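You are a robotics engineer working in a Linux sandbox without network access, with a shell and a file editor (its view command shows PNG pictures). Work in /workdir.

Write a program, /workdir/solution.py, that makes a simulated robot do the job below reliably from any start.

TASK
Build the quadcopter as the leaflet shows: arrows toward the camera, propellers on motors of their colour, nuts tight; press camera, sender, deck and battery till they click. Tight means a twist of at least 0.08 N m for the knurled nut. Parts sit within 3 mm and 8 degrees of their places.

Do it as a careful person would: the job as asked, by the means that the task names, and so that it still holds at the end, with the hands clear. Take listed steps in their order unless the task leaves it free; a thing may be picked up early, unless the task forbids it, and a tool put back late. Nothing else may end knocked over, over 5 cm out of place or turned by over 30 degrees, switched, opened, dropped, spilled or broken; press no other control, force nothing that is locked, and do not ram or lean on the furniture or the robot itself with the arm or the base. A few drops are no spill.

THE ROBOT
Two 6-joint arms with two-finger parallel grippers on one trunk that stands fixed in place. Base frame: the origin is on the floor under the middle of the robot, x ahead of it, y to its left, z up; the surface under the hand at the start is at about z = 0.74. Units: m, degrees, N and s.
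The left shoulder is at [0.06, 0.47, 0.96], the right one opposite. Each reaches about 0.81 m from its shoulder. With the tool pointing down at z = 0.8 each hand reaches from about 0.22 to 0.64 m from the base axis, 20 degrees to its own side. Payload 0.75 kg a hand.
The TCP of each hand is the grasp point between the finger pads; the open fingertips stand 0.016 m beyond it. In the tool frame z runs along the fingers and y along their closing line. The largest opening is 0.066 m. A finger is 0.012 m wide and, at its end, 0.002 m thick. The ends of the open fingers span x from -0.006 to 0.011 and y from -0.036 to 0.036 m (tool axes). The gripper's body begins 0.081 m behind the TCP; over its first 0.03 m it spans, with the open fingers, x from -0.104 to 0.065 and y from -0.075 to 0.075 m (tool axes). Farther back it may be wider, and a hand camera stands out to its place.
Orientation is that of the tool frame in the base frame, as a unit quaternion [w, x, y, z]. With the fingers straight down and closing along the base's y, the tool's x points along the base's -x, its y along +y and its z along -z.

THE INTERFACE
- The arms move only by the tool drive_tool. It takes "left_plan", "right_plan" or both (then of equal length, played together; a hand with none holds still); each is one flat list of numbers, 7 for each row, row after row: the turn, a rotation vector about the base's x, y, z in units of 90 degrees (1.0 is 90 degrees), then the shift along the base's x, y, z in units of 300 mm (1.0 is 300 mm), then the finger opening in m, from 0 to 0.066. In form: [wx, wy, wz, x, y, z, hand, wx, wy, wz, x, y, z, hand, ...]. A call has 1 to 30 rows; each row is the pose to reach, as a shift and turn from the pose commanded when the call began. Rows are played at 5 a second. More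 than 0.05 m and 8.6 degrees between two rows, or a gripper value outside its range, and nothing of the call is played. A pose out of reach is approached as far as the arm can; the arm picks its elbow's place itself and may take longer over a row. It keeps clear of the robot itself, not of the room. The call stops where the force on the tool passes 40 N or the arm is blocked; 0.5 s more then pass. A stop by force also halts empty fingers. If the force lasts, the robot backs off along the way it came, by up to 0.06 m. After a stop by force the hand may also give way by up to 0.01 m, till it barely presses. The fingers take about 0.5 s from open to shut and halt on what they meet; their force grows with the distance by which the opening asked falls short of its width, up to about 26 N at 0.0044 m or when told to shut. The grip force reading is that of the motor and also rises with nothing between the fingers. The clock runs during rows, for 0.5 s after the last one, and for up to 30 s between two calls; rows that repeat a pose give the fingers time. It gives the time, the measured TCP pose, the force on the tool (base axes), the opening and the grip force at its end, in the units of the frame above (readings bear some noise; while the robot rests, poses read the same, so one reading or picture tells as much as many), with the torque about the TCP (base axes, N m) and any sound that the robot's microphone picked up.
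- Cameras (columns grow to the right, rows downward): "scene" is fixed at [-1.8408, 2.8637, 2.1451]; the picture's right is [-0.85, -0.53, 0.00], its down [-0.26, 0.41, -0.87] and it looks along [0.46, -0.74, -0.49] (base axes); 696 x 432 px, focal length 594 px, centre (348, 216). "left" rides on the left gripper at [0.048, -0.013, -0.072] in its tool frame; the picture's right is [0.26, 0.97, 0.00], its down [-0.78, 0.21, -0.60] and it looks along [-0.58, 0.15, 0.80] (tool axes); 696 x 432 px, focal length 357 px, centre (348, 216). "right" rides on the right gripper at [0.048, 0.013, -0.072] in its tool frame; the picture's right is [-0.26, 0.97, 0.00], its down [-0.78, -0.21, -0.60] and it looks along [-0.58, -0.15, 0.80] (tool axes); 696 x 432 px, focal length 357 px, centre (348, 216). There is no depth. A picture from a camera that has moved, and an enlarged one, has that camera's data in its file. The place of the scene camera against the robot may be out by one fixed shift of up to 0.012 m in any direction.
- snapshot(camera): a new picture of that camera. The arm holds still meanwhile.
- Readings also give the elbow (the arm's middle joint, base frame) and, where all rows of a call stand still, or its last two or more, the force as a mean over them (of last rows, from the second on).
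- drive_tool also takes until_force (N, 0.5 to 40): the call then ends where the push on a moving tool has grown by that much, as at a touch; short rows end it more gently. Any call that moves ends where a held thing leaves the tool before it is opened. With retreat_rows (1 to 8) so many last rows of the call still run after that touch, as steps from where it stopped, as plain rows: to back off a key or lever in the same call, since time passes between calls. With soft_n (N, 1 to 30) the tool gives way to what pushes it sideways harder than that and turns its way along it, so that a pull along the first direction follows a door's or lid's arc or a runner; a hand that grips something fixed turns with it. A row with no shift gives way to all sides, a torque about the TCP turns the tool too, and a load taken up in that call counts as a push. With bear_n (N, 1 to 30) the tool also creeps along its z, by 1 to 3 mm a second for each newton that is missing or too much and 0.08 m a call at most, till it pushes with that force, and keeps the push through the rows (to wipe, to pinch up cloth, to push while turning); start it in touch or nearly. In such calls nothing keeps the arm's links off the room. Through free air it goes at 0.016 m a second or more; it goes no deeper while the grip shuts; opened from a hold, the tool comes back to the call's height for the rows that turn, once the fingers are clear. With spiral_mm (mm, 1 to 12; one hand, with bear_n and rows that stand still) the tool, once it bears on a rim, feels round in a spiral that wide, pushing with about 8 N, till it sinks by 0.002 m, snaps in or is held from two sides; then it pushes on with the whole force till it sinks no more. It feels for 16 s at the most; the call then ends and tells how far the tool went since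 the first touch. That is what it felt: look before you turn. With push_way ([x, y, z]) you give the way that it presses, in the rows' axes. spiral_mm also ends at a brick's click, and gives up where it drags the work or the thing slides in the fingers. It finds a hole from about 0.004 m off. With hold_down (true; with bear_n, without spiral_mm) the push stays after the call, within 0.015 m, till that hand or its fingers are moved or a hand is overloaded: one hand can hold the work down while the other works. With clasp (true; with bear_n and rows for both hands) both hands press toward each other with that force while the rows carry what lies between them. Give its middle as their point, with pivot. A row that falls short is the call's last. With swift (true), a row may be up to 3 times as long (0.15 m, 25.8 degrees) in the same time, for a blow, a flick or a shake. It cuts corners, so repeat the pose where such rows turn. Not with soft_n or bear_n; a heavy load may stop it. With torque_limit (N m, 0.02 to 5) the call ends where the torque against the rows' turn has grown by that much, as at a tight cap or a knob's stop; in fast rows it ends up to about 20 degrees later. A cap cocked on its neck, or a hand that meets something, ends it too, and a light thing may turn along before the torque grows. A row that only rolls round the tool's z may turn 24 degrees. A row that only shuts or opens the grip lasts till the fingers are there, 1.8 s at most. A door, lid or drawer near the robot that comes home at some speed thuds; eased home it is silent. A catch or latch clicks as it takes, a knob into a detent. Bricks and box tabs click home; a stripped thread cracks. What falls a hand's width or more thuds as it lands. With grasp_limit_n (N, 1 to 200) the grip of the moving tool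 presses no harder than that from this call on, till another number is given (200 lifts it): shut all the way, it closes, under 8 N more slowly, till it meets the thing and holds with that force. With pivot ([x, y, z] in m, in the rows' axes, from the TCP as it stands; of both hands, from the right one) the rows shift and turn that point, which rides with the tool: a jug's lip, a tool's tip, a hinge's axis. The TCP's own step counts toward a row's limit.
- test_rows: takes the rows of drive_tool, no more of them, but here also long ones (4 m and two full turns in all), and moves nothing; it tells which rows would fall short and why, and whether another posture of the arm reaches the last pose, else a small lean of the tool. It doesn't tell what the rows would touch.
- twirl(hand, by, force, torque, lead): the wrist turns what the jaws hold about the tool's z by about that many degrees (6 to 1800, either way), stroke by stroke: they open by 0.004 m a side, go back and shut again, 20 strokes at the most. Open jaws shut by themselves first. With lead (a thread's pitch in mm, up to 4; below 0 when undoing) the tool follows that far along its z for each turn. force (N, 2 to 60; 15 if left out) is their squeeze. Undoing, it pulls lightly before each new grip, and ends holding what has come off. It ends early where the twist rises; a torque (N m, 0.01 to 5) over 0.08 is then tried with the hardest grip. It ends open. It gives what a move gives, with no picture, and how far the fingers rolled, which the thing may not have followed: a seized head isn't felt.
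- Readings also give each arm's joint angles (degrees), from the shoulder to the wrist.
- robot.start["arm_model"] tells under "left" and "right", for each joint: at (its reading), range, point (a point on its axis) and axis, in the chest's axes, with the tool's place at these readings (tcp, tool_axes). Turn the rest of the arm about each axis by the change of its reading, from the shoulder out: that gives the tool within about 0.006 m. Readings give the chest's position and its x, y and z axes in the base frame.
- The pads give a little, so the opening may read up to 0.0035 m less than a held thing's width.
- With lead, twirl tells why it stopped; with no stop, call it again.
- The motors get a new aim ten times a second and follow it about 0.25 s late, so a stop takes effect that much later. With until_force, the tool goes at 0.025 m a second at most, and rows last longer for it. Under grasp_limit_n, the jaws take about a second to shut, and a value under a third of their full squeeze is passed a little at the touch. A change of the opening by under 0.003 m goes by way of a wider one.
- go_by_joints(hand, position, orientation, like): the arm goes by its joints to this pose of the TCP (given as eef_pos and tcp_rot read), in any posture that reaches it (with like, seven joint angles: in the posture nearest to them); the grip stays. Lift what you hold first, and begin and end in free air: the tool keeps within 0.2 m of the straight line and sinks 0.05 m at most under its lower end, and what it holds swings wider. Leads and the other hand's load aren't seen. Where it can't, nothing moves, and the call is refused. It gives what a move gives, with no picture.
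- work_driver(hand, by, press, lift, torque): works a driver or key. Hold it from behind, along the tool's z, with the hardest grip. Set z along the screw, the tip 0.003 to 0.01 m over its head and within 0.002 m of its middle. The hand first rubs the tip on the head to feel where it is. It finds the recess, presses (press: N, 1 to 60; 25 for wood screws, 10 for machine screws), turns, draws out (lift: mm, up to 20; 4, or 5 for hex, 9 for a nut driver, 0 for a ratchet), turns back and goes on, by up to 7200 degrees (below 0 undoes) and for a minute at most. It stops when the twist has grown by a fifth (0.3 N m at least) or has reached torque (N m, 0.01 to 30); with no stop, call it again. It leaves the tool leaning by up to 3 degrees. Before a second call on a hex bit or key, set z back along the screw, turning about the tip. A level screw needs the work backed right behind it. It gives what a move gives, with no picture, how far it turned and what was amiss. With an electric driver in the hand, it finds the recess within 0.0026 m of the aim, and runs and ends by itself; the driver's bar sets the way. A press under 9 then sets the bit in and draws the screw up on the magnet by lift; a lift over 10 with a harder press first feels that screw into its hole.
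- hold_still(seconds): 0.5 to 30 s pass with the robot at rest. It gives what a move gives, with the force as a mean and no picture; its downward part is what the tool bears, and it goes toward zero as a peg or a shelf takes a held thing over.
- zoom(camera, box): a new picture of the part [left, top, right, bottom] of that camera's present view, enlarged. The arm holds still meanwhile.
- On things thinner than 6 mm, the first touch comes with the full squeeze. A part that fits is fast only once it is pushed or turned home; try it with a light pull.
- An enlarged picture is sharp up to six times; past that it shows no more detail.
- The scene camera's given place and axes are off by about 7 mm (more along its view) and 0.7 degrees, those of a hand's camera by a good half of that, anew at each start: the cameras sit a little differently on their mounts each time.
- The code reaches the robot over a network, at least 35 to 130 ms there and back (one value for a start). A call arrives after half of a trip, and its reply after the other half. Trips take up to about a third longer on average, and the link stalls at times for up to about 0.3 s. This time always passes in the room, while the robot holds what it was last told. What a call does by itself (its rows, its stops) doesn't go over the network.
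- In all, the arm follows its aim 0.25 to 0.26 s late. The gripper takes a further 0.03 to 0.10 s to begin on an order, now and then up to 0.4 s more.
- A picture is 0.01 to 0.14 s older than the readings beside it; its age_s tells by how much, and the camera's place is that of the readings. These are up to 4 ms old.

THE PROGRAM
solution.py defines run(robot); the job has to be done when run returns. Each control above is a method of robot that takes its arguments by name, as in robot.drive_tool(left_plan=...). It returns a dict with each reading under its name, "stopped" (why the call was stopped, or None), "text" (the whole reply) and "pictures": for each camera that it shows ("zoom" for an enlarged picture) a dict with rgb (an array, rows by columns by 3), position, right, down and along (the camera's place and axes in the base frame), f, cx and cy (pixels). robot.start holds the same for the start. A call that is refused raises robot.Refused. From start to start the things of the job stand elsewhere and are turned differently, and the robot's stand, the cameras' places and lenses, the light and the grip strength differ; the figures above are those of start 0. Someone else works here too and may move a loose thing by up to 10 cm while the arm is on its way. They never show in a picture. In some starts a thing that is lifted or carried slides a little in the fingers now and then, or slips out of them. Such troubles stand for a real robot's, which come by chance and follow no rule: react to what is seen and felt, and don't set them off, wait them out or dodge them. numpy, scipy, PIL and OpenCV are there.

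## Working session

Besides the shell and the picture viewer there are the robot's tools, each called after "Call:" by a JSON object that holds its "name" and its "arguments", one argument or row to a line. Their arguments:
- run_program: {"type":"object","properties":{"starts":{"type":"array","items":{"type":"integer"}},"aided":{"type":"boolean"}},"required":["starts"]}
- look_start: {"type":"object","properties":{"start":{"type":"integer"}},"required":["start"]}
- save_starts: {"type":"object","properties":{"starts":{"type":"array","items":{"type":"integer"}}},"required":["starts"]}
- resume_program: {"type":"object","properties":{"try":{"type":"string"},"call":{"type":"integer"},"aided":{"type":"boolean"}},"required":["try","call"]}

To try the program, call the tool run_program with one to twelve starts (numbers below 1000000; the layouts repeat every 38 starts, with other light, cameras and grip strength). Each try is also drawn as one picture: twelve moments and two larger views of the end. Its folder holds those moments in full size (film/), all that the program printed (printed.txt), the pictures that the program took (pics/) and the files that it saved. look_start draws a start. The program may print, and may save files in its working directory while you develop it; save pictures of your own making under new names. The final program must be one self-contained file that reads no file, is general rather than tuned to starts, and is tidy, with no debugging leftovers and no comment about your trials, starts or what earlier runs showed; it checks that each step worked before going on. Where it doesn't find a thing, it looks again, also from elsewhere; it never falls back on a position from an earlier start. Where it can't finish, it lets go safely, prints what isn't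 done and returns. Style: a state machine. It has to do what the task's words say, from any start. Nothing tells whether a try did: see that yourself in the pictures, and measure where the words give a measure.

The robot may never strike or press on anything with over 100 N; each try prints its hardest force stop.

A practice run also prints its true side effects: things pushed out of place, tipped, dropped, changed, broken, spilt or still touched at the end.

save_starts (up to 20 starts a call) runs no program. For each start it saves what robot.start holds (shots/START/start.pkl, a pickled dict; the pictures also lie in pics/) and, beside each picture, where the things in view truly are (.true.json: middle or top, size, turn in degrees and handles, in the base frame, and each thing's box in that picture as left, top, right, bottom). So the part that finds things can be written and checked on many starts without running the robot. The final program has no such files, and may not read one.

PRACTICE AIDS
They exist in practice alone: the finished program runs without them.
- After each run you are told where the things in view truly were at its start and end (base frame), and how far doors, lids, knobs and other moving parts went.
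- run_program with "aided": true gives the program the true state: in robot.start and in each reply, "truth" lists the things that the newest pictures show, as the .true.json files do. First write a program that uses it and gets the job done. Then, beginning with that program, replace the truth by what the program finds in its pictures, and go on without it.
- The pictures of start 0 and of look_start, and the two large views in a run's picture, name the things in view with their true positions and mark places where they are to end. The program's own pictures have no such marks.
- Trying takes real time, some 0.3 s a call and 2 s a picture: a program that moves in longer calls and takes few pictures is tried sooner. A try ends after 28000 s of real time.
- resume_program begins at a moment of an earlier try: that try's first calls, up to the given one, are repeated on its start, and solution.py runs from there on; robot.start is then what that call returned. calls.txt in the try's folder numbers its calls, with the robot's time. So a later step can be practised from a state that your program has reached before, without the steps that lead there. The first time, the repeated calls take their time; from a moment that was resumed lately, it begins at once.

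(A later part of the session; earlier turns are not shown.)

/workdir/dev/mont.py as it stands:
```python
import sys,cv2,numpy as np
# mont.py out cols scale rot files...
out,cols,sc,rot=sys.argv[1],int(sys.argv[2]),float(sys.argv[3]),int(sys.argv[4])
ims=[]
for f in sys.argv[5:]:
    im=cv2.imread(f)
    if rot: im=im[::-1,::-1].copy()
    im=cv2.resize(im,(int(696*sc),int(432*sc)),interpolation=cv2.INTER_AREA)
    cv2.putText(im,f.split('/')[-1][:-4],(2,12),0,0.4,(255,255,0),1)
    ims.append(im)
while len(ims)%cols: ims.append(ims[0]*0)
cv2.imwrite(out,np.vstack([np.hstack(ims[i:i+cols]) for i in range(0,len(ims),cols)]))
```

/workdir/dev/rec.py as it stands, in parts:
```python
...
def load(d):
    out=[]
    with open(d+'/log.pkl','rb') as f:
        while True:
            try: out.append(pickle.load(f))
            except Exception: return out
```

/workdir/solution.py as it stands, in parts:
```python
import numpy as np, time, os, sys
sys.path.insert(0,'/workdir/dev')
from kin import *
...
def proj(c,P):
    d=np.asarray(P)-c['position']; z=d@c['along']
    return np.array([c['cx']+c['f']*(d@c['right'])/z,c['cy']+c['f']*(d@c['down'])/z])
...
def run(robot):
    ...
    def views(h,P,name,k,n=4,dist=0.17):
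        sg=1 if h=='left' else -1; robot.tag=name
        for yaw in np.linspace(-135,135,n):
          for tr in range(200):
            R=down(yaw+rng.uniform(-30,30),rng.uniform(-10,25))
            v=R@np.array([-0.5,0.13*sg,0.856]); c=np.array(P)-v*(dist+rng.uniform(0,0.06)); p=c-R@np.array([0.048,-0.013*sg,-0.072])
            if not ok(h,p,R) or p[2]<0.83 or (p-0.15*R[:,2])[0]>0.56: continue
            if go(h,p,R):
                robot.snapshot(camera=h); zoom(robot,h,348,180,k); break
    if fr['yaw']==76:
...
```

View /tmp/m.png

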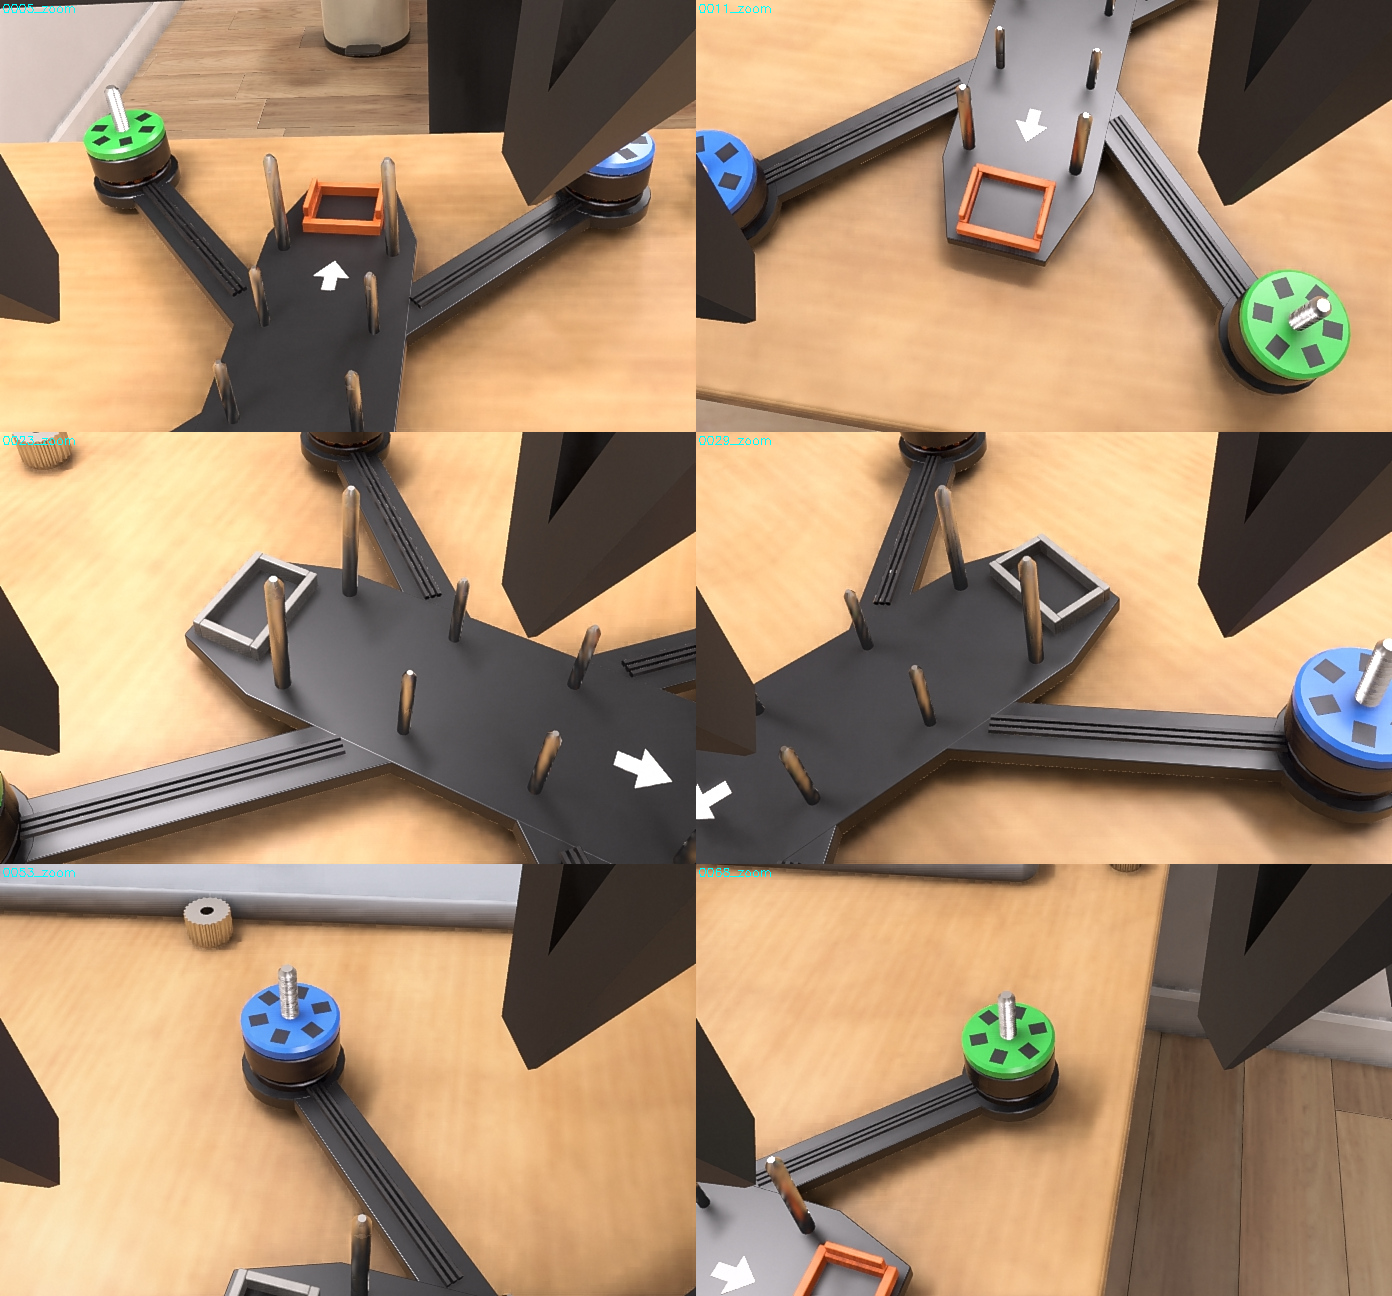

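View /tmp/m2.png

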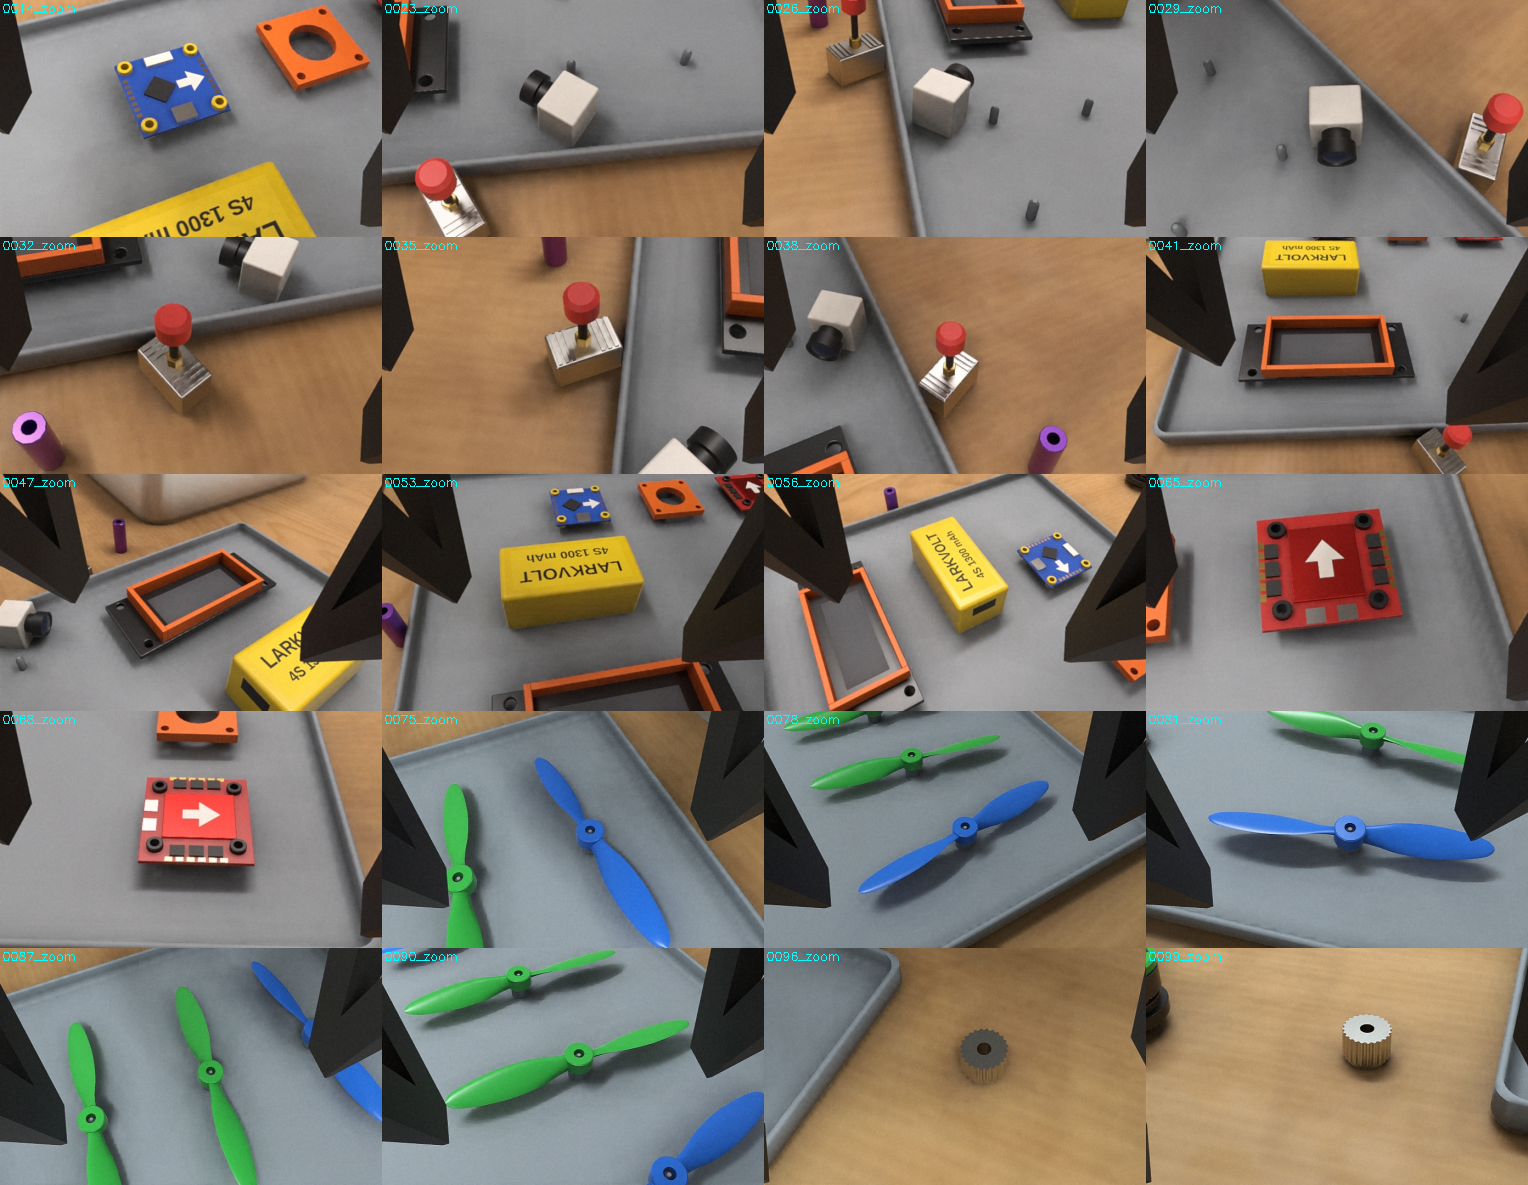

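```bash
cd /workdir
python dev/mont.py /tmp/m.png 6 0.36 0 $(for s in 2 3 4 5 6 8 9 10 11 12 14 16 19 20 21 22 26 27 28 31 32 34 35 36; do echo shots/$s/pics/000_left.png; done); python - <<'E'
import pickle,cv2,numpy as np
o=[]
for s in range(40):
    d=pickle.load(open(f'/workdir/shots/{s}/start.pkl','rb'))
    for h in('left','right'):
        im=d['pictures'][h]['rgb']; H=cv2.cvtColor(im.astype(np.float32)/255,cv2.COLOR_RGB2HSV)
        m=(H[...,0]>20)&(H[...,0]<45)&(H[...,1]>0.3)&(H[...,2]>0.35)
        o.append([*np.median(H[m],0),*np.median(im[m],0),*d[h+'_eef_pos']])
o=np.array(o);np.set_printoptions(precision=2,suppress=True,linewidth=150);print(np.percentile(o,[0,10,50,90,100],axis=0))
E
```

```text
[[ 26.61   0.39   0.6  153.   114.    72.     0.26  -0.39   0.96]
 [ 29.72   0.43   0.66 168.9  129.9   84.9    0.28  -0.31   0.98]
 [ 31.96   0.49   0.77 195.5  149.5  101.     0.34  -0.02   1.03]
 [ 34.2    0.53   0.92 235.3  181.2  127.     0.41   0.19   1.07]
 [ 37.5    0.58   0.99 253.   202.   140.     0.47   0.37   1.08]]
```

View /tmp/m.png

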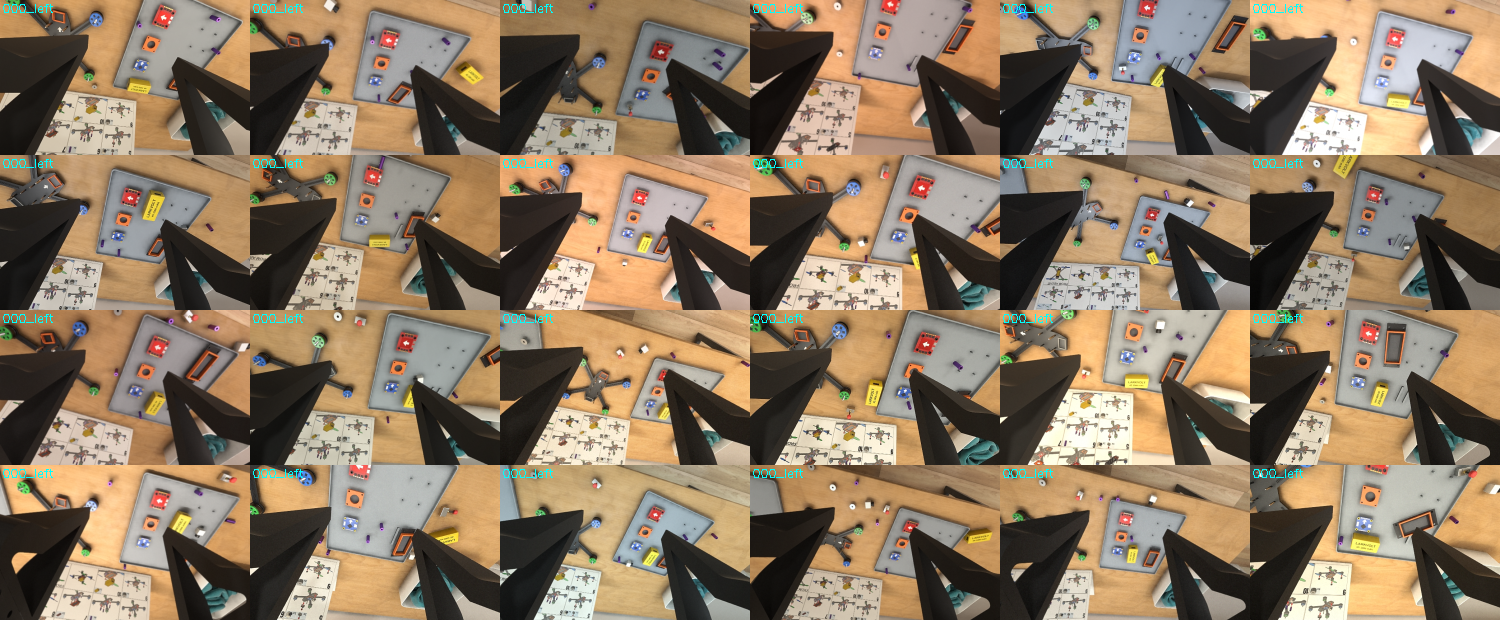

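```bash
mkdir -p /workdir/src; cd /workdir; cat > src/a_geom.py <<'E'
"""Builds the quadcopter of the leaflet with two soft arms and their hand cameras.

Lengths are in mm and poses are 4 x 4 matrices in the base frame. Every part has its origin in
the middle of its underside, z up and its front toward -y.
"""
import itertools

import cv2
import numpy as np
from scipy.spatial import ConvexHull, cKDTree
from scipy.spatial.transform import Rotation

cv2.setNumThreads(1)

# ---------------------------------------------------------------------------- geometry

TABLE = 740.0
UP = np.array([0.0, 0.0, 1.0])


def unit(v):
    v = np.asarray(v, float)
    return v / (np.linalg.norm(v, axis=-1, keepdims=True) + 1e-12)


def norm(v):
    return float(np.linalg.norm(v))


def turn(vector):
    """The rotation matrix of a rotation vector in degrees."""
    return cv2.Rodrigues(np.radians(np.asarray(vector, float)))[0]


def turn_vector(R):
    return np.degrees(Rotation.from_matrix(R).as_rotvec())


def rx(angle):
    return turn([angle, 0, 0])


def ry(angle):
    return turn([0, angle, 0])


def rz(angle):
    return turn([0, 0, angle])


def pose(p=(0, 0, 0), R=None):
    T = np.eye(4)
    T[:3, 3] = p
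    if R is not None:
        T[:3, :3] = R
    return T


def inv(T):
    return pose(-T[:3, :3].T @ T[:3, 3], T[:3, :3].T)


def apply(T, points):
    return np.asarray(points, float) @ T[:3, :3].T + T[:3, 3]


def shifted(T, shift):
    return pose(T[:3, 3] + shift, T[:3, :3])


def nudged(T, step):
    """T turned about its own origin by step[:3] and shifted by step[3:], in base axes."""
    return pose(T[:3, 3] + step[3:], turn(step[:3]) @ T[:3, :3])


def difference(A, B):
    """The step that nudges B into A."""
    return np.r_[turn_vector(A[:3, :3] @ B[:3, :3].T), A[:3, 3] - B[:3, 3]]


def yaw_of(T):
    return float(np.degrees(np.arctan2(T[1, 0] - T[0, 1], T[0, 0] + T[1, 1])))


def tilt_of(T):
    return float(np.degrees(np.arccos(np.clip(T[2, 2], -1, 1))))


def wrapped(angle):
    return (angle + 180.0) % 360.0 - 180.0


def swing(a, b):
    """The least rotation that takes direction a to direction b."""
    a, b = unit(a), unit(b)
    axis = np.cross(a, b)
    return turn(unit(axis) * np.degrees(np.arctan2(norm(axis), a @ b)))


def spread(tilt, yaw, side, height):
    """The covariance of a pose, from standard deviations in base axes."""
    return np.diag(np.square([tilt, tilt, yaw, side, side, height], dtype=float))


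# ---------------------------------------------------------------------------- kinematics

HANDS = ('left', 'right')
SIDE = {'left': 1.0, 'right': -1.0}
SHOULDER = {'left': np.array([60.0, 470.0, 960.0]), 'right': np.array([60.0, -470.0, 960.0])}
JOINT_SIGN = {'left': np.array([-1.0, 1, 1, -1, 1, -1]), 'right': np.ones(6)}
JOINT_LOW = np.array([-175.0, -104, 2, -175, -105, -175])
JOINT_HIGH = np.array([175.0, 70, 178, 175, 126, 175])
JOINT_AXES = np.eye(3)[[2, 1, 1, 2, 1, 2]]
LINKS = np.array([[0, 0, 0], [59.5, 0, 300], [0, 0, 200], [0, 0, 100], [0, 0, 104.7], [0, 0, 95]])


def link_poses(hand, q):
    """The pose of each link at its joint, and last that of the tool."""
    p, R, poses = SHOULDER[hand], np.eye(3), []
    for axis, angle, link in zip(JOINT_AXES, q, LINKS):
        R = R @ turn(axis * angle)
        poses.append(pose(p, R))
        p = p + R @ link
    return poses + [pose(p, R)]


def forward(hand, q):
    return link_poses(hand, q)[-1]


def inverse(hand, T):
    """Elbow-up joint angles for one tool pose or a stack of them; NaN where out of reach."""
    R = T[..., :3, :3]
    w = T[..., :3, 3] - 199.7 * R[..., 2] - SHOULDER[hand]
    upper, fore, crank = np.hypot(59.5, 300), 300.0, np.arctan2(59.5, 300)
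    out = np.hypot(w[..., 0], w[..., 1])
    cosine = (out ** 2 + w[..., 2] ** 2 - upper ** 2 - fore ** 2) / (2 * upper * fore)
    bend = np.arccos(np.where(np.abs(cosine) <= 1, cosine, np.nan))
    q1 = np.arctan2(w[..., 1], w[..., 0])
    q2 = (np.arctan2(out, w[..., 2]) - crank
          - np.arctan2(fore * np.sin(bend), upper + fore * np.cos(bend)))
    q3 = bend + crank
    c1, s1, c, s = np.cos(q1), np.sin(q1), np.cos(q2 + q3), np.sin(q2 + q3)
    forearm = np.stack([np.stack([c1 * c, s1 * c, -s], -1), np.stack([-s1, c1, 0 * s], -1),
                        np.stack([c1 * s, s1 * s, c], -1)], -2)
    M = forearm @ R
    q4 = np.arctan2(M[..., 1, 2], M[..., 0, 2])
    q5 = np.arccos(np.clip(M[..., 2, 2], -1, 1))
    q6 = np.arctan2(M[..., 2, 1], -M[..., 2, 0])
    return np.degrees(np.stack([q1, q2, q3, q4, q5, q6], -1))
E
cat > src/b_solids.py <<'E'
# ---------------------------------------------------------------------------- solids

(ANY, HOLE, METAL, DARK, GREY, WHITE, RED, ORANGE, YELLOW, GREEN, BLUE, PURPLE,
 WOOD) = MATERIALS = range(13)


class Hull:
    """A convex solid. Its edges are sampled as (point, tangent, two face normals)."""

    def __init__(self, corners, material, traced=True):
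        self.corners = np.asarray(corners, float)
        self.material, self.traced = material, traced
        hull = ConvexHull(self.corners)
        _, first, face = np.unique(hull.equations.round(5) + 0.0, axis=0, return_index=True,
                                   return_inverse=True)
        self.normals, self.offsets = hull.equations[first, :3], -hull.equations[first, 3]
        edges = {}
        for i, (triangle, others) in enumerate(zip(hull.simplices, hull.neighbors)):
            for k, j in enumerate(others):
                if hull.equations[i, :3] @ hull.equations[j, :3] < 0.9999:
                    edges[tuple(sorted(np.delete(triangle, k)))] = face[i], face[j]
        rows = []
        for (a, b), (f, g) in sorted(edges.items()):
            a, b = self.corners[a], self.corners[b]
            count = int(norm(b - a) / 1.0 + 0.37)
            rows += [[a + (b - a) * (k + 0.5) / count, unit(b - a), self.normals[f],
                      self.normals[g]] for k in range(count)]
        self.samples = np.array(rows).reshape(-1, 4, 3)

    def edges(self, eye):
        return self.samples

    def hit(self, eye, rays):
        """Depth and surface normal where each ray enters."""
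        slope = rays @ self.normals.T
        depth = (self.offsets - self.normals @ eye) / np.where(slope == 0, 1e-12, slope)
        entry = np.where(slope < 0, depth, -np.inf)
        near, far = entry.max(1), np.where(slope >= 0, depth, np.inf).min(1)
        return np.where((near < far) & (far > 0), near, np.inf), self.normals[entry.argmax(1)]

    def distance(self, points):
        return (points @ self.normals.T - self.offsets).max(1)


class Round:
    """A cylinder along the z axis of its pose."""

    def __init__(self, T, radius, height, material, traced=True):
        self.T, self.back, self.radius, self.height = T, inv(T), radius, height
        self.material, self.traced = material, traced
        angle = np.linspace(0, 2 * np.pi, max(20, int(6.3 * radius + 0.37)), endpoint=False)
        out = np.c_[np.cos(angle), np.sin(angle), 0 * angle] @ T[:3, :3].T
        axis = np.broadcast_to(T[:3, 2], out.shape)
        self.samples = np.concatenate([
            np.stack([T[:3, 3] + radius * out + z * axis, np.cross(axis, out), out, way * axis], 1)
            for z, way in ((height, 1), (0, -1))])
        self.corners = self.samples[:, 0]

    def edges(self, eye):
        x, y, _ = apply(self.back, eye)
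        half = np.arccos(min(1.0, self.radius / (np.hypot(x, y) + 1e-9)))
        count = int(self.height + 0.37)
        rows = [self.samples]
        for angle in np.arctan2(y, x) + np.array([-half, half]):
            foot = apply(self.T, [self.radius * np.cos(angle), self.radius * np.sin(angle), 0])
            P = foot + np.outer((np.arange(count) + 0.5) * self.height / max(count, 1),
                                self.T[:3, 2])
            rows.append(np.stack([P, P * 0 + self.T[:3, 2], unit(eye - P), unit(P - eye)], 1))
        return np.concatenate(rows)

    def hit(self, eye, rays):
        e, d = apply(self.back, eye), rays @ self.T[:3, :3] + 1e-12
        a, b = d[:, 0] ** 2 + d[:, 1] ** 2, d[:, :2] @ e[:2]
        square = b * b - a * (e[:2] @ e[:2] - self.radius ** 2)
        root = np.sqrt(np.maximum(square, 0))
        lids = np.sort([-e[2] / d[:, 2], (self.height - e[2]) / d[:, 2]], axis=0)
        near, far = np.maximum((-b - root) / a, lids[0]), np.minimum((-b + root) / a, lids[1])
        normal = np.where((near > lids[0])[:, None],
                          (e + near[:, None] * d) * [1, 1, 0] / self.radius,
                          -np.sign(d[:, 2:]) * UP)
        return (np.where((square > 0) & (near < far) & (far > 0), near, np.inf),
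                normal @ self.T[:3, :3].T)

    def distance(self, points):
        p = apply(self.back, points)
        return np.maximum(np.hypot(p[:, 0], p[:, 1]) - self.radius,
                          np.maximum(-p[:, 2], p[:, 2] - self.height))


def prism(outline, low, high, material, traced=True, T=np.eye(4)):
    return Hull(apply(T, [[x, y, z] for z in (low, high) for x, y in outline]), material, traced)


def box(x, y, half_x, half_y, low, high, material, traced=True, T=np.eye(4)):
    outline = [(x + i * half_x, y + j * half_y) for i, j in ((-1, -1), (1, -1), (1, 1), (-1, 1))]
    return prism(outline, low, high, material, traced, T)


def rod(x, y, radius, low, high, material, traced=True, T=np.eye(4)):
    return Round(T @ pose([x, y, low]), radius, high - low, material, traced)


def hole(x, y, radius, z):
    return rod(x, y, radius, z - 0.02, z + 0.02, HOLE)


def arrow(tip, neck, tail, head, stem, z):
    return [prism([(0, tip), (head, neck), (-head, neck)], z - 0.5, z + 0.02, WHITE),
            box(0, (neck + tail) / 2, stem, (tail - neck) / 2, z - 0.5, z + 0.02, WHITE)]


class Shape:
    """A rigid set of solids."""

    def __init__(self, solids):
        self.solids = solids
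        self.corners = np.concatenate([s.corners for s in solids])
        self.middle = (self.corners.min(0) + self.corners.max(0)) / 2
        self.radius = np.linalg.norm(self.corners - self.middle, axis=1).max()
        self.middles = np.array([(s.corners.min(0) + s.corners.max(0)) / 2 for s in solids])
        self.radii = np.array([np.linalg.norm(s.corners - m, axis=1).max() + 0.1
                               for s, m in zip(solids, self.middles)])

    def edges(self, eye):
        """All edge samples, and the solid that each belongs to."""
        parts = [(s.edges(eye), i) for i, s in enumerate(self.solids) if s.traced]
        return (np.concatenate([e for e, _ in parts]),
                np.concatenate([np.full(len(e), i) for e, i in parts]))

    def cast(self, T, eye, rays):
        """Depth, solid, material and normal of the first hit of each ray, with the shape at T."""
        eye, rays = apply(inv(T), eye), rays @ T[:3, :3]
        depth, solid = np.full(len(rays), np.inf), np.full(len(rays), -1)
        normal = np.zeros((len(rays), 3))
        toward = self.middles - eye
        near = (toward ** 2).sum(1) - (unit(rays) @ toward.T) ** 2 < self.radii ** 2
        for i in np.flatnonzero(near.any(0)):
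            which = np.flatnonzero(near[:, i])
            d, n = self.solids[i].hit(eye, rays[which])
            nearer = d < depth[which]
            which = which[nearer]
            depth[which], solid[which], normal[which] = d[nearer], i, n[nearer]
        return depth, solid, np.array([s.material for s in self.solids] + [ANY])[solid], normal
E
cat > src/d_vision.py <<'E'
# ---------------------------------------------------------------------------- pictures

WOOD_COLOUR = np.array([196.0, 150.0, 101.0])


def ramp(value, zero, one):
    return np.clip((value - zero) / (one - zero), 0, 1)


def colour_table():
    """How well each of 64 ** 3 white-balanced colours suits each material."""
    level = (np.arange(64, dtype=np.float32) * 4 + 2) / 255
    rgb = np.stack(np.meshgrid(level, level, level, indexing='ij'), -1).reshape(1, -1, 3)
    hue, sat, val = cv2.cvtColor(rgb, cv2.COLOR_RGB2HSV)[0].T

    def tint(low, high, soft, pale):
        off = np.abs(wrapped(hue - (low + high) / 2)) - (high - low) / 2
        return ramp(off, soft, 0) * ramp(sat, pale - 0.12, pale) * ramp(sat * val, 0.03, 0.08)

    plain = np.maximum(ramp(sat, 0.4, 0.25), ramp(val, 0.35, 0.2))
    return np.array([np.ones_like(hue), np.ones_like(hue), np.ones_like(hue),
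                     plain * ramp(val, 0.95, 0.6), plain, plain * ramp(val, 0.2, 0.4),
                     tint(-14, 6, 6, 0.4), tint(9, 23, 5, 0.52), tint(44, 62, 6, 0.45),
                     tint(85, 150, 15, 0.3), tint(205, 238, 10, 0.38), tint(258, 335, 14, 0.3),
                     tint(26, 39, 5, 0.33)], np.float32)


SUITS = colour_table()


def white_balance(pictures):
    """Channel gains that give the table's wood its usual hue."""
    rgb = np.concatenate([p[::4, ::4].reshape(-1, 3) for p in pictures]).astype(np.float32)
    hue, sat, val = cv2.cvtColor(rgb[None] / 255, cv2.COLOR_RGB2HSV)[0].T
    wood = (hue > 20) & (hue < 44) & (sat > 0.3) & (val > 0.35) & (val < 0.97)
    if wood.sum() < 200:
        return np.ones(3)
    gain = np.median(WOOD_COLOUR / rgb[wood].clip(1) * rgb[wood, 1:2], axis=0)
    return gain / gain[1]


class View:
    """A picture with the pose of its camera (x right, y down, z along the view)."""

    def __init__(self, picture, T, gain=1.0, covers=()):
        self.T, self.eye, self.covers = T, T[:3, 3], list(covers)
        self.f, self.centre = picture['f'], np.array([picture['cx'], picture['cy']]) - 0.5
        self.rgb = cv2.GaussianBlur(picture['rgb'] * np.float32(gain), (0, 0), 0.7)
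        level = np.clip(self.rgb, 0, 255).astype(np.int32) >> 2
        self.colour = level[..., 0] << 12 | level[..., 1] << 6 | level[..., 2]
        self.size = np.array(self.rgb.shape[1::-1])

    def project(self, points):
        local = (np.asarray(points, float) - self.eye) @ self.T[:3, :3]
        depth = np.maximum(local[..., 2], 1e-3)
        return self.centre + self.f * local[..., :2] / depth[..., None], depth

    def rays(self, pixels):
        flat = (np.asarray(pixels, float) - self.centre) / self.f
        return flat @ self.T[:3, :2].T + self.T[:3, 2]

    def on_plane(self, pixels, z):
        rays = self.rays(pixels)
        return self.eye + rays * (z - self.eye[2]) / np.minimum(rays[..., 2:], -1e-3)

    def inside(self, pixels, margin=4):
        return ((pixels > margin) & (pixels < self.size - 1 - margin)).all(-1)

    def clear(self, points):
        """Which points are in the picture and not behind the fingers."""
        pixels, depth = self.project(points)
        free = self.inside(pixels)
        for shape, T in self.covers:
            free &= shape.cast(T, self.eye, self.rays(pixels))[0] > depth
        return free

    def at(self, pixels):
        """Flat indices of the nearest pixels."""
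        whole = np.clip(np.rint(pixels), 0, self.size - 1).astype(np.int32)
        return whole[..., 1] * self.size[0] + whole[..., 0]


# ---------------------------------------------------------------------------- fitting shapes

def edge_worth(inner, outer, step, inner_colour, outer_colour):
    """How much a colour step looks like the edge between an inner and an outer material."""
    size = np.sqrt((step ** 2).sum(-1))
    worth = size ** 2 / (size ** 2 + 22.0 ** 2)
    worth = worth * (0.03 + SUITS[inner, inner_colour]) * (0.1 + 0.9 * SUITS[outer, outer_colour])
    worth *= 1 - 0.85 * ((inner >= RED) & (outer == ANY)) * SUITS[inner, outer_colour]
    brighter = ((inner == DARK) & (outer == ANY) | (outer == WHITE) & (inner != WHITE)
                | (inner == DARK) & (outer == GREY))
    darker = (inner == WHITE) & (outer != WHITE) & (outer != ANY)
    rise = step.sum(-1)
    return worth * np.where(brighter & (rise < 0) | darker & (rise > 0), 0.25, 1)


class Outline:
    """The edges of a shape that a view should show, with the materials on their two sides."""

    def __init__(self, shape, T, view, others=(), most=900):
        self.view = view
        eye = apply(inv(T), view.eye)
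        samples, solid = shape.edges(eye)
        facing = np.einsum('nkj,nj->nk', samples[:, 2:], eye - samples[:, 0]).max(1) > 0
        pixels, depth = view.project(apply(T, samples[:, 0]))
        index = np.flatnonzero(facing & view.inside(pixels))
        if len(index):
            share = min(view.f / np.median(depth[index]) / 1.5, 1.6 * most / len(index))
            index = index[(np.arange(len(index)) * share) % 1 < share]
        samples, solid, pixels, depth = samples[index], solid[index], pixels[index], depth[index]
        self.points, self.tangents = samples[:, 0], samples[:, 1]
        normal = self.place(T)[1]
        rays = view.rays(np.concatenate([pixels - 0.6 * normal, pixels + 0.6 * normal]))
        hit, which, material, face = shape.cast(T, view.eye, rays)
        for other, place in others:
            d, _, m, _ = other.cast(place, view.eye, rays)
            nearer = d < hit - 0.05
            hit[nearer], which[nearer], material[nearer] = d[nearer], -2, m[nearer]
        hit, which, material = hit.reshape(2, -1), which.reshape(2, -1), material.reshape(2, -1)
        face = face.reshape(2, -1, 3)
        slack = 0.3 + 3.0 * depth / view.f
        own = (which == solid) & (np.abs(hit - depth) < 1.5 + slack)
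        hidden = ((which != solid) & (hit < depth - slack)).any(0)
        flush = (material[0] == material[1]) & ((face[0] * face[1]).sum(1) > 0.9)
        keep = own.any(0) & ~hidden & ~flush & view.clear(apply(T, self.points))
        keep &= (material[0] != DARK) | (material[1] != DARK)
        self.index, self.solid, self.points = index[keep], solid[keep], self.points[keep]
        self.tangents = np.where(own[0, :, None], self.tangents, -self.tangents)[keep]
        self.inner, self.outer = np.where(own[0], material, material[::-1])[:, keep]
        self.weight = np.where(self.inner == self.outer, 0.4, 1.0)

    def place(self, T):
        """Pixels, outward normals and depths of the samples with the shape at T."""
        pixels, depth = self.view.project(apply(T, self.points))
        along = unit(self.view.project(apply(T, self.points + 0.05 * self.tangents))[0] - pixels)
        return pixels, along[:, ::-1] * [1, -1], depth

    def scores(self, T, shifts, gap=2.0, most=160):
        """The mean edge worth for each shift of the outline in the picture."""
        some = slice(None, None, len(self.points) // most + 1)
        pixels, normal, _ = self.place(T)
        a = self.view.at((pixels - gap * normal)[some, None] + shifts)
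        b = self.view.at((pixels + gap * normal)[some, None] + shifts)
        rgb, colour = self.view.rgb.reshape(-1, 3), self.view.colour.ravel()
        worth = edge_worth(self.inner[some, None], self.outer[some, None], rgb[b] - rgb[a],
                           colour[a], colour[b])
        return self.weight[some] @ worth / (self.weight[some].sum() + 3)

    def measure(self, T, reach):
        """Finds the candidate edges across each sample."""
        self.pixels, self.normal, _ = self.place(T)
        steps = np.arange(-reach - 2, reach + 3)
        line = self.pixels[:, None] + steps[:, None] * self.normal[:, None]
        along = (self.normal[:, ::-1] * [1, -1])[:, None]
        rgb = sum(cv2.remap(self.view.rgb, (line + k * along).astype(np.float32), None,
                            cv2.INTER_CUBIC, borderMode=cv2.BORDER_REPLICATE)
                  for k in (-1, 0, 1)) / 3
        colour = self.view.colour.ravel()[self.view.at(line)]
        step = rgb[:, 2:] - rgb[:, :-2]
        size = np.linalg.norm(step, axis=2)
        before, here, after = size[:, :-2], size[:, 1:-1], size[:, 2:]
        peak = (here >= before) & (here > after)
        self.offsets = steps[2:-2] + peak * 0.5 * (after - before) / np.maximum(
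            2 * here - before - after, 1e-6)
        self.worth = peak * edge_worth(self.inner[:, None], self.outer[:, None], step[:, 1:-1],
                                       colour[:, :-4], colour[:, 4:])
        self.worth *= np.sqrt(here / (cv2.dilate(here, np.ones((1, 7))) + 1e-6))

    def residuals(self, T, width):
        """Distance to the likeliest edge, its weight and the Jacobian, for each sample."""
        world = apply(T, self.points)
        pixels, depth = self.view.project(world)
        miss = self.offsets - ((pixels - self.pixels) * self.normal).sum(1, keepdims=True)
        likely = self.worth * np.exp(-0.5 * (miss / width) ** 2)
        rows, best = np.arange(len(miss)), likely.argmax(1)
        slant = -((pixels - self.view.centre) * self.normal).sum(1) / self.view.f
        pull = np.c_[self.normal, slant] @ self.view.T[:3, :3].T * (self.view.f / depth)[:, None]
        jacobian = np.c_[np.radians(np.cross(world - T[:3, 3], pull)), pull]
        return miss[rows, best], likely[rows, best] * self.weight, jacobian


class Fit:
    """A fitted pose, its covariance, the share of the expected edges found, and their number."""

    def __init__(self, T, cov, quality=0.0, support=0.0, outlines=()):
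        self.T, self.cov, self.quality, self.support = T, cov, quality, support
        self.outlines = outlines


def refine(shape, T, views, prior, cov, others=(), rounds=((6, 3.0, 1.5), (3, 1.2, 0.8))):
    """Slides the shape from T onto the edges of the views, under a Gaussian prior."""
    stiffness = np.linalg.inv(cov)
    result = Fit(T, cov)
    for reach, wide, narrow in rounds:
        outlines = [Outline(shape, T, view, others) for view in views]
        outlines = [o for o in outlines if len(o.points) > 5]
        if not outlines:
            return Fit(T, cov)
        for outline in outlines:
            outline.measure(T, reach)
        for width in np.geomspace(wide, narrow, 6):
            miss, weight, J = map(np.concatenate, zip(*[o.residuals(T, width) for o in outlines]))
            trust = weight / width ** 2
            H = J.T @ (J * trust[:, None]) + stiffness
            T = nudged(T, np.linalg.solve(H, J.T @ (trust * miss)
                                          + stiffness @ difference(prior, T)))
        expected = sum(o.weight.sum() for o in outlines)
        result = Fit(T, np.linalg.inv(H), weight.sum() / (expected + 3), weight.sum(), outlines)
    return result


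def sweep(shape, guesses, view, cov, reach, others=()):
    """Shifts each guessed pose over the picture by up to reach mm; the best come first."""
    found = []
    for T in guesses:
        outline = Outline(shape, T, view, others, most=250)
        if len(outline.points) < 8:
            continue
        middle = apply(T, outline.points.mean(0))
        pixel, depth = view.project(middle)
        span = reach * view.f / depth
        pitch = max(2.0, span / 12)
        line = np.arange(-np.ceil(span / pitch), np.ceil(span / pitch) + 1) * pitch
        shifts = np.stack(np.meshgrid(line, line), -1).reshape(-1, 2)
        shifts = shifts[np.linalg.norm(shifts, axis=1) <= span + pitch]
        score = outline.scores(T, shifts, gap=0.5 + 0.75 * pitch)
        score *= 1 - 0.1 * (shifts ** 2).sum(1) / (span + pitch) ** 2
        J = (view.project(middle + np.eye(3))[0] - pixel).T
        move = cov[3:, 3:] @ J.T @ np.linalg.solve(J @ cov[3:, 3:] @ J.T, shifts[score.argmax()])
        found.append((score.max(), shifted(T, move), T))
    return sorted(found, key=lambda item: -item[0])


def locate(shape, guesses, views, cov, reach, others=(), tries=2):
    """The best fit of a shape near any of the guessed poses."""
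    best = Fit(guesses[0], cov)
    for _, T, guess in sweep(shape, guesses, views[0], cov, reach, others)[:tries]:
        fit = refine(shape, T, views, guess, cov, others)
        if fit.quality > best.quality:
            best = fit
    return best
E
cat > dev/build.py <<'E'
import glob,sys,os
src='\n\n'.join(open(f).read() for f in sorted(glob.glob('/workdir/src/*.py')))
open('/workdir/dev/core.py','w').write(src)
if len(sys.argv)>1:
    extra='' if sys.argv[1]=='final' else '\n\n'+open(sys.argv[1]).read()
    open('/workdir/solution.py','w').write(src+extra)
E
cat > dev/dv.py <<'E'
import os
os.environ['OPENBLAS_NUM_THREADS']='1'
import sys,time,pickle,json,glob
sys.path.insert(0,'/workdir/dev')
from core import *
from rec import load
np.set_printoptions(precision=2,suppress=True,linewidth=170)
def campose(p):
    R=np.c_[p['right'],p['down'],p['along']]; u,_,v=np.linalg.svd(R)
    return pose(np.array(p['position'])*1e3,u@v)
def pic(e):
    p=dict(list(e['r']['pictures'].values())[0]); p['rgb']=cv2.imread(p['file'])[...,::-1].copy(); return p
def shots(run,tags=None):
    """(entry, hand, last readings) for every picture"""
    last=None
    for e in load(run):
        if 'left_eef_pos' in e['r']: last=e['r']
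        if e['name'] in('snapshot','zoom') and (tags is None or e['tag'] in tags): yield e,e['kw']['camera'],last
def truepose(t): return pose([t['centre'][0]*1e3,t['centre'][1]*1e3,t['foot_top_z'][0]*1e3],rz(t['yaw']))
def draw(view,items,k=2,crop=None,others=()):
    im=cv2.resize(np.clip(view.rgb,0,255).astype(np.uint8)[...,::-1],None,fx=k,fy=k,interpolation=cv2.INTER_CUBIC); allp=[]
    for shape,T in items:
        o=Outline(shape,T,view,others,most=3000)
        if len(o.points)<2: continue
        o.measure(T,3); m,w,_=o.residuals(T,0.8); P=(o.place(T)[0]+0.5)*k-0.5; allp.append(P)
        for p,ww in zip(P,w/o.weight): cv2.circle(im,(int(p[0]*16),int(p[1]*16)),12,(255,255,0) if ww>0.3 else (255,0,255),-1,cv2.LINE_AA,4)
    if crop:
        P=np.concatenate(allp) if allp else np.array([[0,0],[696*k,432*k]]); c=(P.min(0)+P.max(0))/2; s=max(P.max(0)-P.min(0))*1.25+20
        A=np.array([[crop/s,0,crop/2-c[0]*crop/s],[0,crop/s,crop/2-c[1]*crop/s]]); im=cv2.warpAffine(im,A,(crop,crop),flags=cv2.INTER_AREA)
    return im
def sheet(ims,cols,out='/tmp/m.png'):
    ims=list(ims)
    while len(ims)%cols: ims.append(ims[0]*0)
    cv2.imwrite(out,np.vstack([np.hstack(ims[i:i+cols]) for i in range(0,len(ims),cols)]))
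def label(im,t): cv2.putText(im,str(t),(2,12),0,0.42,(0,0,0),3); cv2.putText(im,str(t),(2,12),0,0.42,(255,255,255),1); return im
def ortho(view,T,z,half,k,grid=10,c=(0,0)):
    g=(np.arange(int(2*half*k))+0.5)/k-half; X,Y=np.meshgrid(g+c[0],-g+c[1])
    px,_=view.project(apply(T,np.stack([X,Y,X*0+z],-1)))
    im=np.clip(cv2.remap(view.rgb,px.astype(np.float32),None,cv2.INTER_CUBIC),0,255).astype(np.uint8)[...,::-1].copy()
    o=im.copy()
    for v in range(-200,201,grid):
        a=int((v-c[0]+half)*k); b=int((half-v+c[1])*k)
        cv2.line(o,(a,0),(a,9999),(255,255,0)); cv2.line(o,(0,b),(9999,b),(255,255,0))
    im=cv2.addWeighted(im,0.7,o,0.3,0)
    for v in range(-200,201,grid):
        a=int((v-c[0]+half)*k); b=int((half-v+c[1])*k)
        cv2.putText(im,str(v),(a+1,10),0,0.35,(255,255,255)); cv2.putText(im,str(v),(0,b-1),0,0.35,(255,255,255))
    return im
E
cat > dev/models.py <<'E'
from dv import *
S4=((-1,-1),(1,-1),(1,1),(-1,1))
FP=dict(mr=14.,mz=30.,mlow=28.,sq_r=9.,sq_h=2.1,sq_a=0.,pz=11.,plow=5.,px=24.,py1=-50.,py2=50.,pfx=15.,pfy=-72.,prx=16.,pry=78.,aw=7.,az=10.,alow=5.,pad=15.,
 cy=-59.,cix=10.,ciy=8.5,cw=2.4,cz=15.,cz2=18.,ky=66.,kix=12.5,kiy=7.5,kw=2.4,kz=16.,tip=-38.,neck=-32.,tail=-26.,head=5.,stem=2.,sr=2.5,sz=47.,
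 st=15.25,sth=30.,dx=17.,dy1=-44.,dy2=44.,dh=46.)
def frame(p,pins=False):
    g=type('P',(),p); s=[]
    s.append(prism([(g.pfx,g.pfy),(g.px,g.py1),(g.px,g.py2),(g.prx,g.pry),(-g.prx,g.pry),(-g.px,g.py2),(-g.px,g.py1),(-g.pfx,g.pfy)],g.plow,g.pz,DARK))
    for i,j in S4:
        x,y=81.32*i,81.32*j; A=pose(R=rz(np.degrees(np.arctan2(j,i))))
        s+=[box(60,0,50,g.aw,g.alow,g.az,DARK,T=A),rod(x,y,g.pad,g.alow,g.az,DARK),rod(x,y,g.mr,g.az,g.mlow,METAL,False),rod(x,y,g.mr,g.mlow,g.mz,BLUE if i==j else GREEN),rod(x,y,g.sr,g.mz,g.sz,METAL,pins)]
        s+=[box(g.sq_r,0,g.sq_h,g.sq_h,g.mz-.5,g.mz+.02,DARK,T=pose([x,y,0],rz(g.sq_a+60*k))) for k in range(6)]
        s+=[rod(g.st*i,g.st*j,1.5,g.pz,g.sth,METAL,pins),rod(g.dx*i,g.dy1 if j<0 else g.dy2,2,g.pz,g.dh,METAL,pins)]
    for i in(-1,1):
        s+=[box(i*(g.cix+g.cw/2),g.cy,g.cw/2,g.ciy,g.pz,g.cz2,ORANGE),box(0,g.cy+i*(g.ciy+g.cw/2),g.cix+g.cw,g.cw/2,g.pz,g.cz,ORANGE)]
        s+=[box(i*(g.kix+g.kw/2),g.ky,g.kw/2,g.kiy,g.pz,g.kz,GREY),box(0,g.ky+i*(g.kiy+g.kw/2),g.kix+g.kw,g.kw/2,g.pz,g.kz,GREY)]
    return Shape(s+arrow(g.tip,g.neck,g.tail,g.head,g.stem,g.pz))
GP=dict(x0=-6.,x1=6.,sl0=-0.36,sl1=0.33,inn=0.09,t=2.,out=0.38,gap=0.)
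def finger(p,side,grow=0.,traced=True,L=45.):
    g=type('P',(),p)
    return Hull([[x,side*y,16-d+(grow if d==0 else 0)] for d in(0,L) for x in(g.x0+g.sl0*d-grow,g.x1+g.sl1*d+grow) for y in(g.gap+g.inn*d-grow,g.gap+g.t+g.out*d+grow)],DARK,traced)
MOUNT={h:pose([48,-13*s,-72],np.linalg.qr(np.array([[0.26*s,0.966,0],[-0.776,0.208*s,-0.596],[-0.576,0.154*s,0.803]]).T)[0]) for h,s in SIDE.items()}
E
python dev/build.py; cat > /tmp/t.py <<'E'
import sys; sys.path.insert(0,'/workdir/dev')
from models import *
M={'left':[],'right':[]}
for run in ('runs/007_start0','runs/007_start23'):
  M={'left':[],'right':[]};D=[]
  for e,h,r in shots(run,['calib']):
    q=np.array(r[h+'_joint angles'])[[0,1,3,4,5,6]]*JOINT_SIGN[h]
    T=forward(h,q); M[h].append(inv(T)@campose(list(e['r']['pictures'].values())[0])); qq=r[h+'_tcp_rot']
    D.append(difference(T,pose(np.array(r[h+'_eef_pos'])*1e3,Rotation.from_quat(qq[1:]+qq[:1]).as_matrix())))
  print(np.mean(D,0),np.std(D,0))
  for h in M: m=np.mean(M[h],0); print(h,m[:3,3],Rotation.from_matrix(m[:3,:3]).as_euler('ZYZ',degrees=True),np.std(M[h],0)[:3,3])
E
python /tmp/t.py
```

```text
[-0.01 -0.   -0.   -0.09 -0.08  0.04] [0.08 0.07 0.06 0.29 0.26 0.37]
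left [ 48.49 -12.93 -73.09] [165.16  36.7  -90.01] [0.45 0.42 0.3 ]
right [ 48.3   12.81 -73.01] [-165.09   36.74  -90.02] [0.3  0.3  0.31]
[-0.01  0.    0.01 -0.09 -0.01  0.05] [0.07 0.06 0.08 0.29 0.26 0.35]
left [ 48.21 -12.8  -72.95] [165.24  36.62 -90.13] [0.47 0.42 0.34]
right [ 48.2   12.89 -72.97] [-165.14   36.67  -89.95] [0.29 0.37 0.36]
```

```bash
cd /workdir; sed -i '/^MOUNT=/d' dev/models.py; cat >> src/a_geom.py <<'E'


def nominal_mount(hand):
    """The camera's pose in the tool frame."""
    return pose([48.3, -12.9 * SIDE[hand], -73.0], rz(165 * SIDE[hand]) @ ry(36.7) @ rz(-90))
E
python dev/build.py; cat > /tmp/t.py <<'E'
import sys; sys.path.insert(0,'/workdir/dev')
from models import *
F=frame(FP); out=[];ims=[]
def cov_(h,Tc,w):
    T=Tc@inv(nominal_mount(h)); return [(Shape([finger(GP,s,5,L=85)]),T@pose([0,s*w/2,0])) for s in(-1,1)]
run='runs/007_start23'
gain={h:white_balance([pic(e)['rgb'] for e,hh,r in shots(run,['survey']) if hh==h]) for h in HANDS}; print(gain)
for e,h,r in list(shots(run,['calib']))[:12]:
    p=pic(e); v=View(p,campose(p),gain[h],cov_(h,campose(p),66)); T0=truepose([t for t in e['r']['truth'] if 'frame' in t['name']][0])
    t=time.time(); cov=spread(3,4,15,8)
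    s,T,g=sweep(F,[nudged(T0,[0,0,a,0,0,0]) for a in(-3,0,3)],v,cov,30)[0]; t1=time.time()
    f=refine(F,T,[v],T0,cov,rounds=((10,5,2.5),(6,3,1.5),(3,1.5,1)))
    print(e['n'],round(s,2),round(f.quality,2),difference(f.T,T0),round(t1-t,2),round(time.time()-t1,2),v.T[2,2].round(2))
    out.append((v.T[2,2],v,f))
out.sort(key=lambda a:a[0])
sheet([ortho(v,f.T,11,100,3.6) for _,v,f in out[:1]]+[draw(v,[(F,f.T)],3,720) for _,v,f in out[:1]],2)
E
python /tmp/t.py
```

```text
{'left': array([1.02, 1.  , 0.99]), 'right': array([1.05, 1.  , 0.99])}
18 0.64 0.38 [ 3.99  0.31 -3.1  -5.79 -0.54  4.9 ] 0.07 0.06 -0.48
20 0.53 0.35 [ 1.38 -4.13 -3.66 -3.13  0.94  0.33] 0.06 0.06 -0.79
22 0.48 0.4 [ 1.25  0.25 -3.1  -1.79  2.26  3.58] 0.05 0.06 -0.71
24 0.51 0.37 [ 3.44 -1.97 -3.98 -2.71  1.17  1.32] 0.05 0.06 -0.71
26 0.58 0.43 [ 0.27 -1.29 -2.95 -3.01  2.67  3.12] 0.07 0.06 -0.58
28 0.64 0.4 [ 0.43  1.04 -2.96 -1.14  1.33  1.68] 0.06 0.05 -0.94
30 0.57 0.4 [-0.4  -1.36 -2.03 -4.57  2.04 -0.25] 0.04 0.05 -0.6
32 0.54 0.5 [ 0.24 -0.96 -3.29 -2.83  1.16  3.6 ] 0.05 0.05 -0.78
34 0.63 0.41 [ 0.44 -1.66 -2.01 -3.02  1.62  0.52] 0.06 0.05 -0.64
36 0.63 0.46 [-0.46 -0.74 -2.93 -3.84  1.86 -1.83] 0.05 0.05 -0.72
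38 0.5 0.41 [-0.3  -0.44 -2.63 -1.11 -0.54 -1.04] 0.06 0.05 -0.39
40 0.53 0.39 [ 4.09 -0.26 -3.27 -2.84  1.83  1.04] 0.05 0.06 -0.7
```

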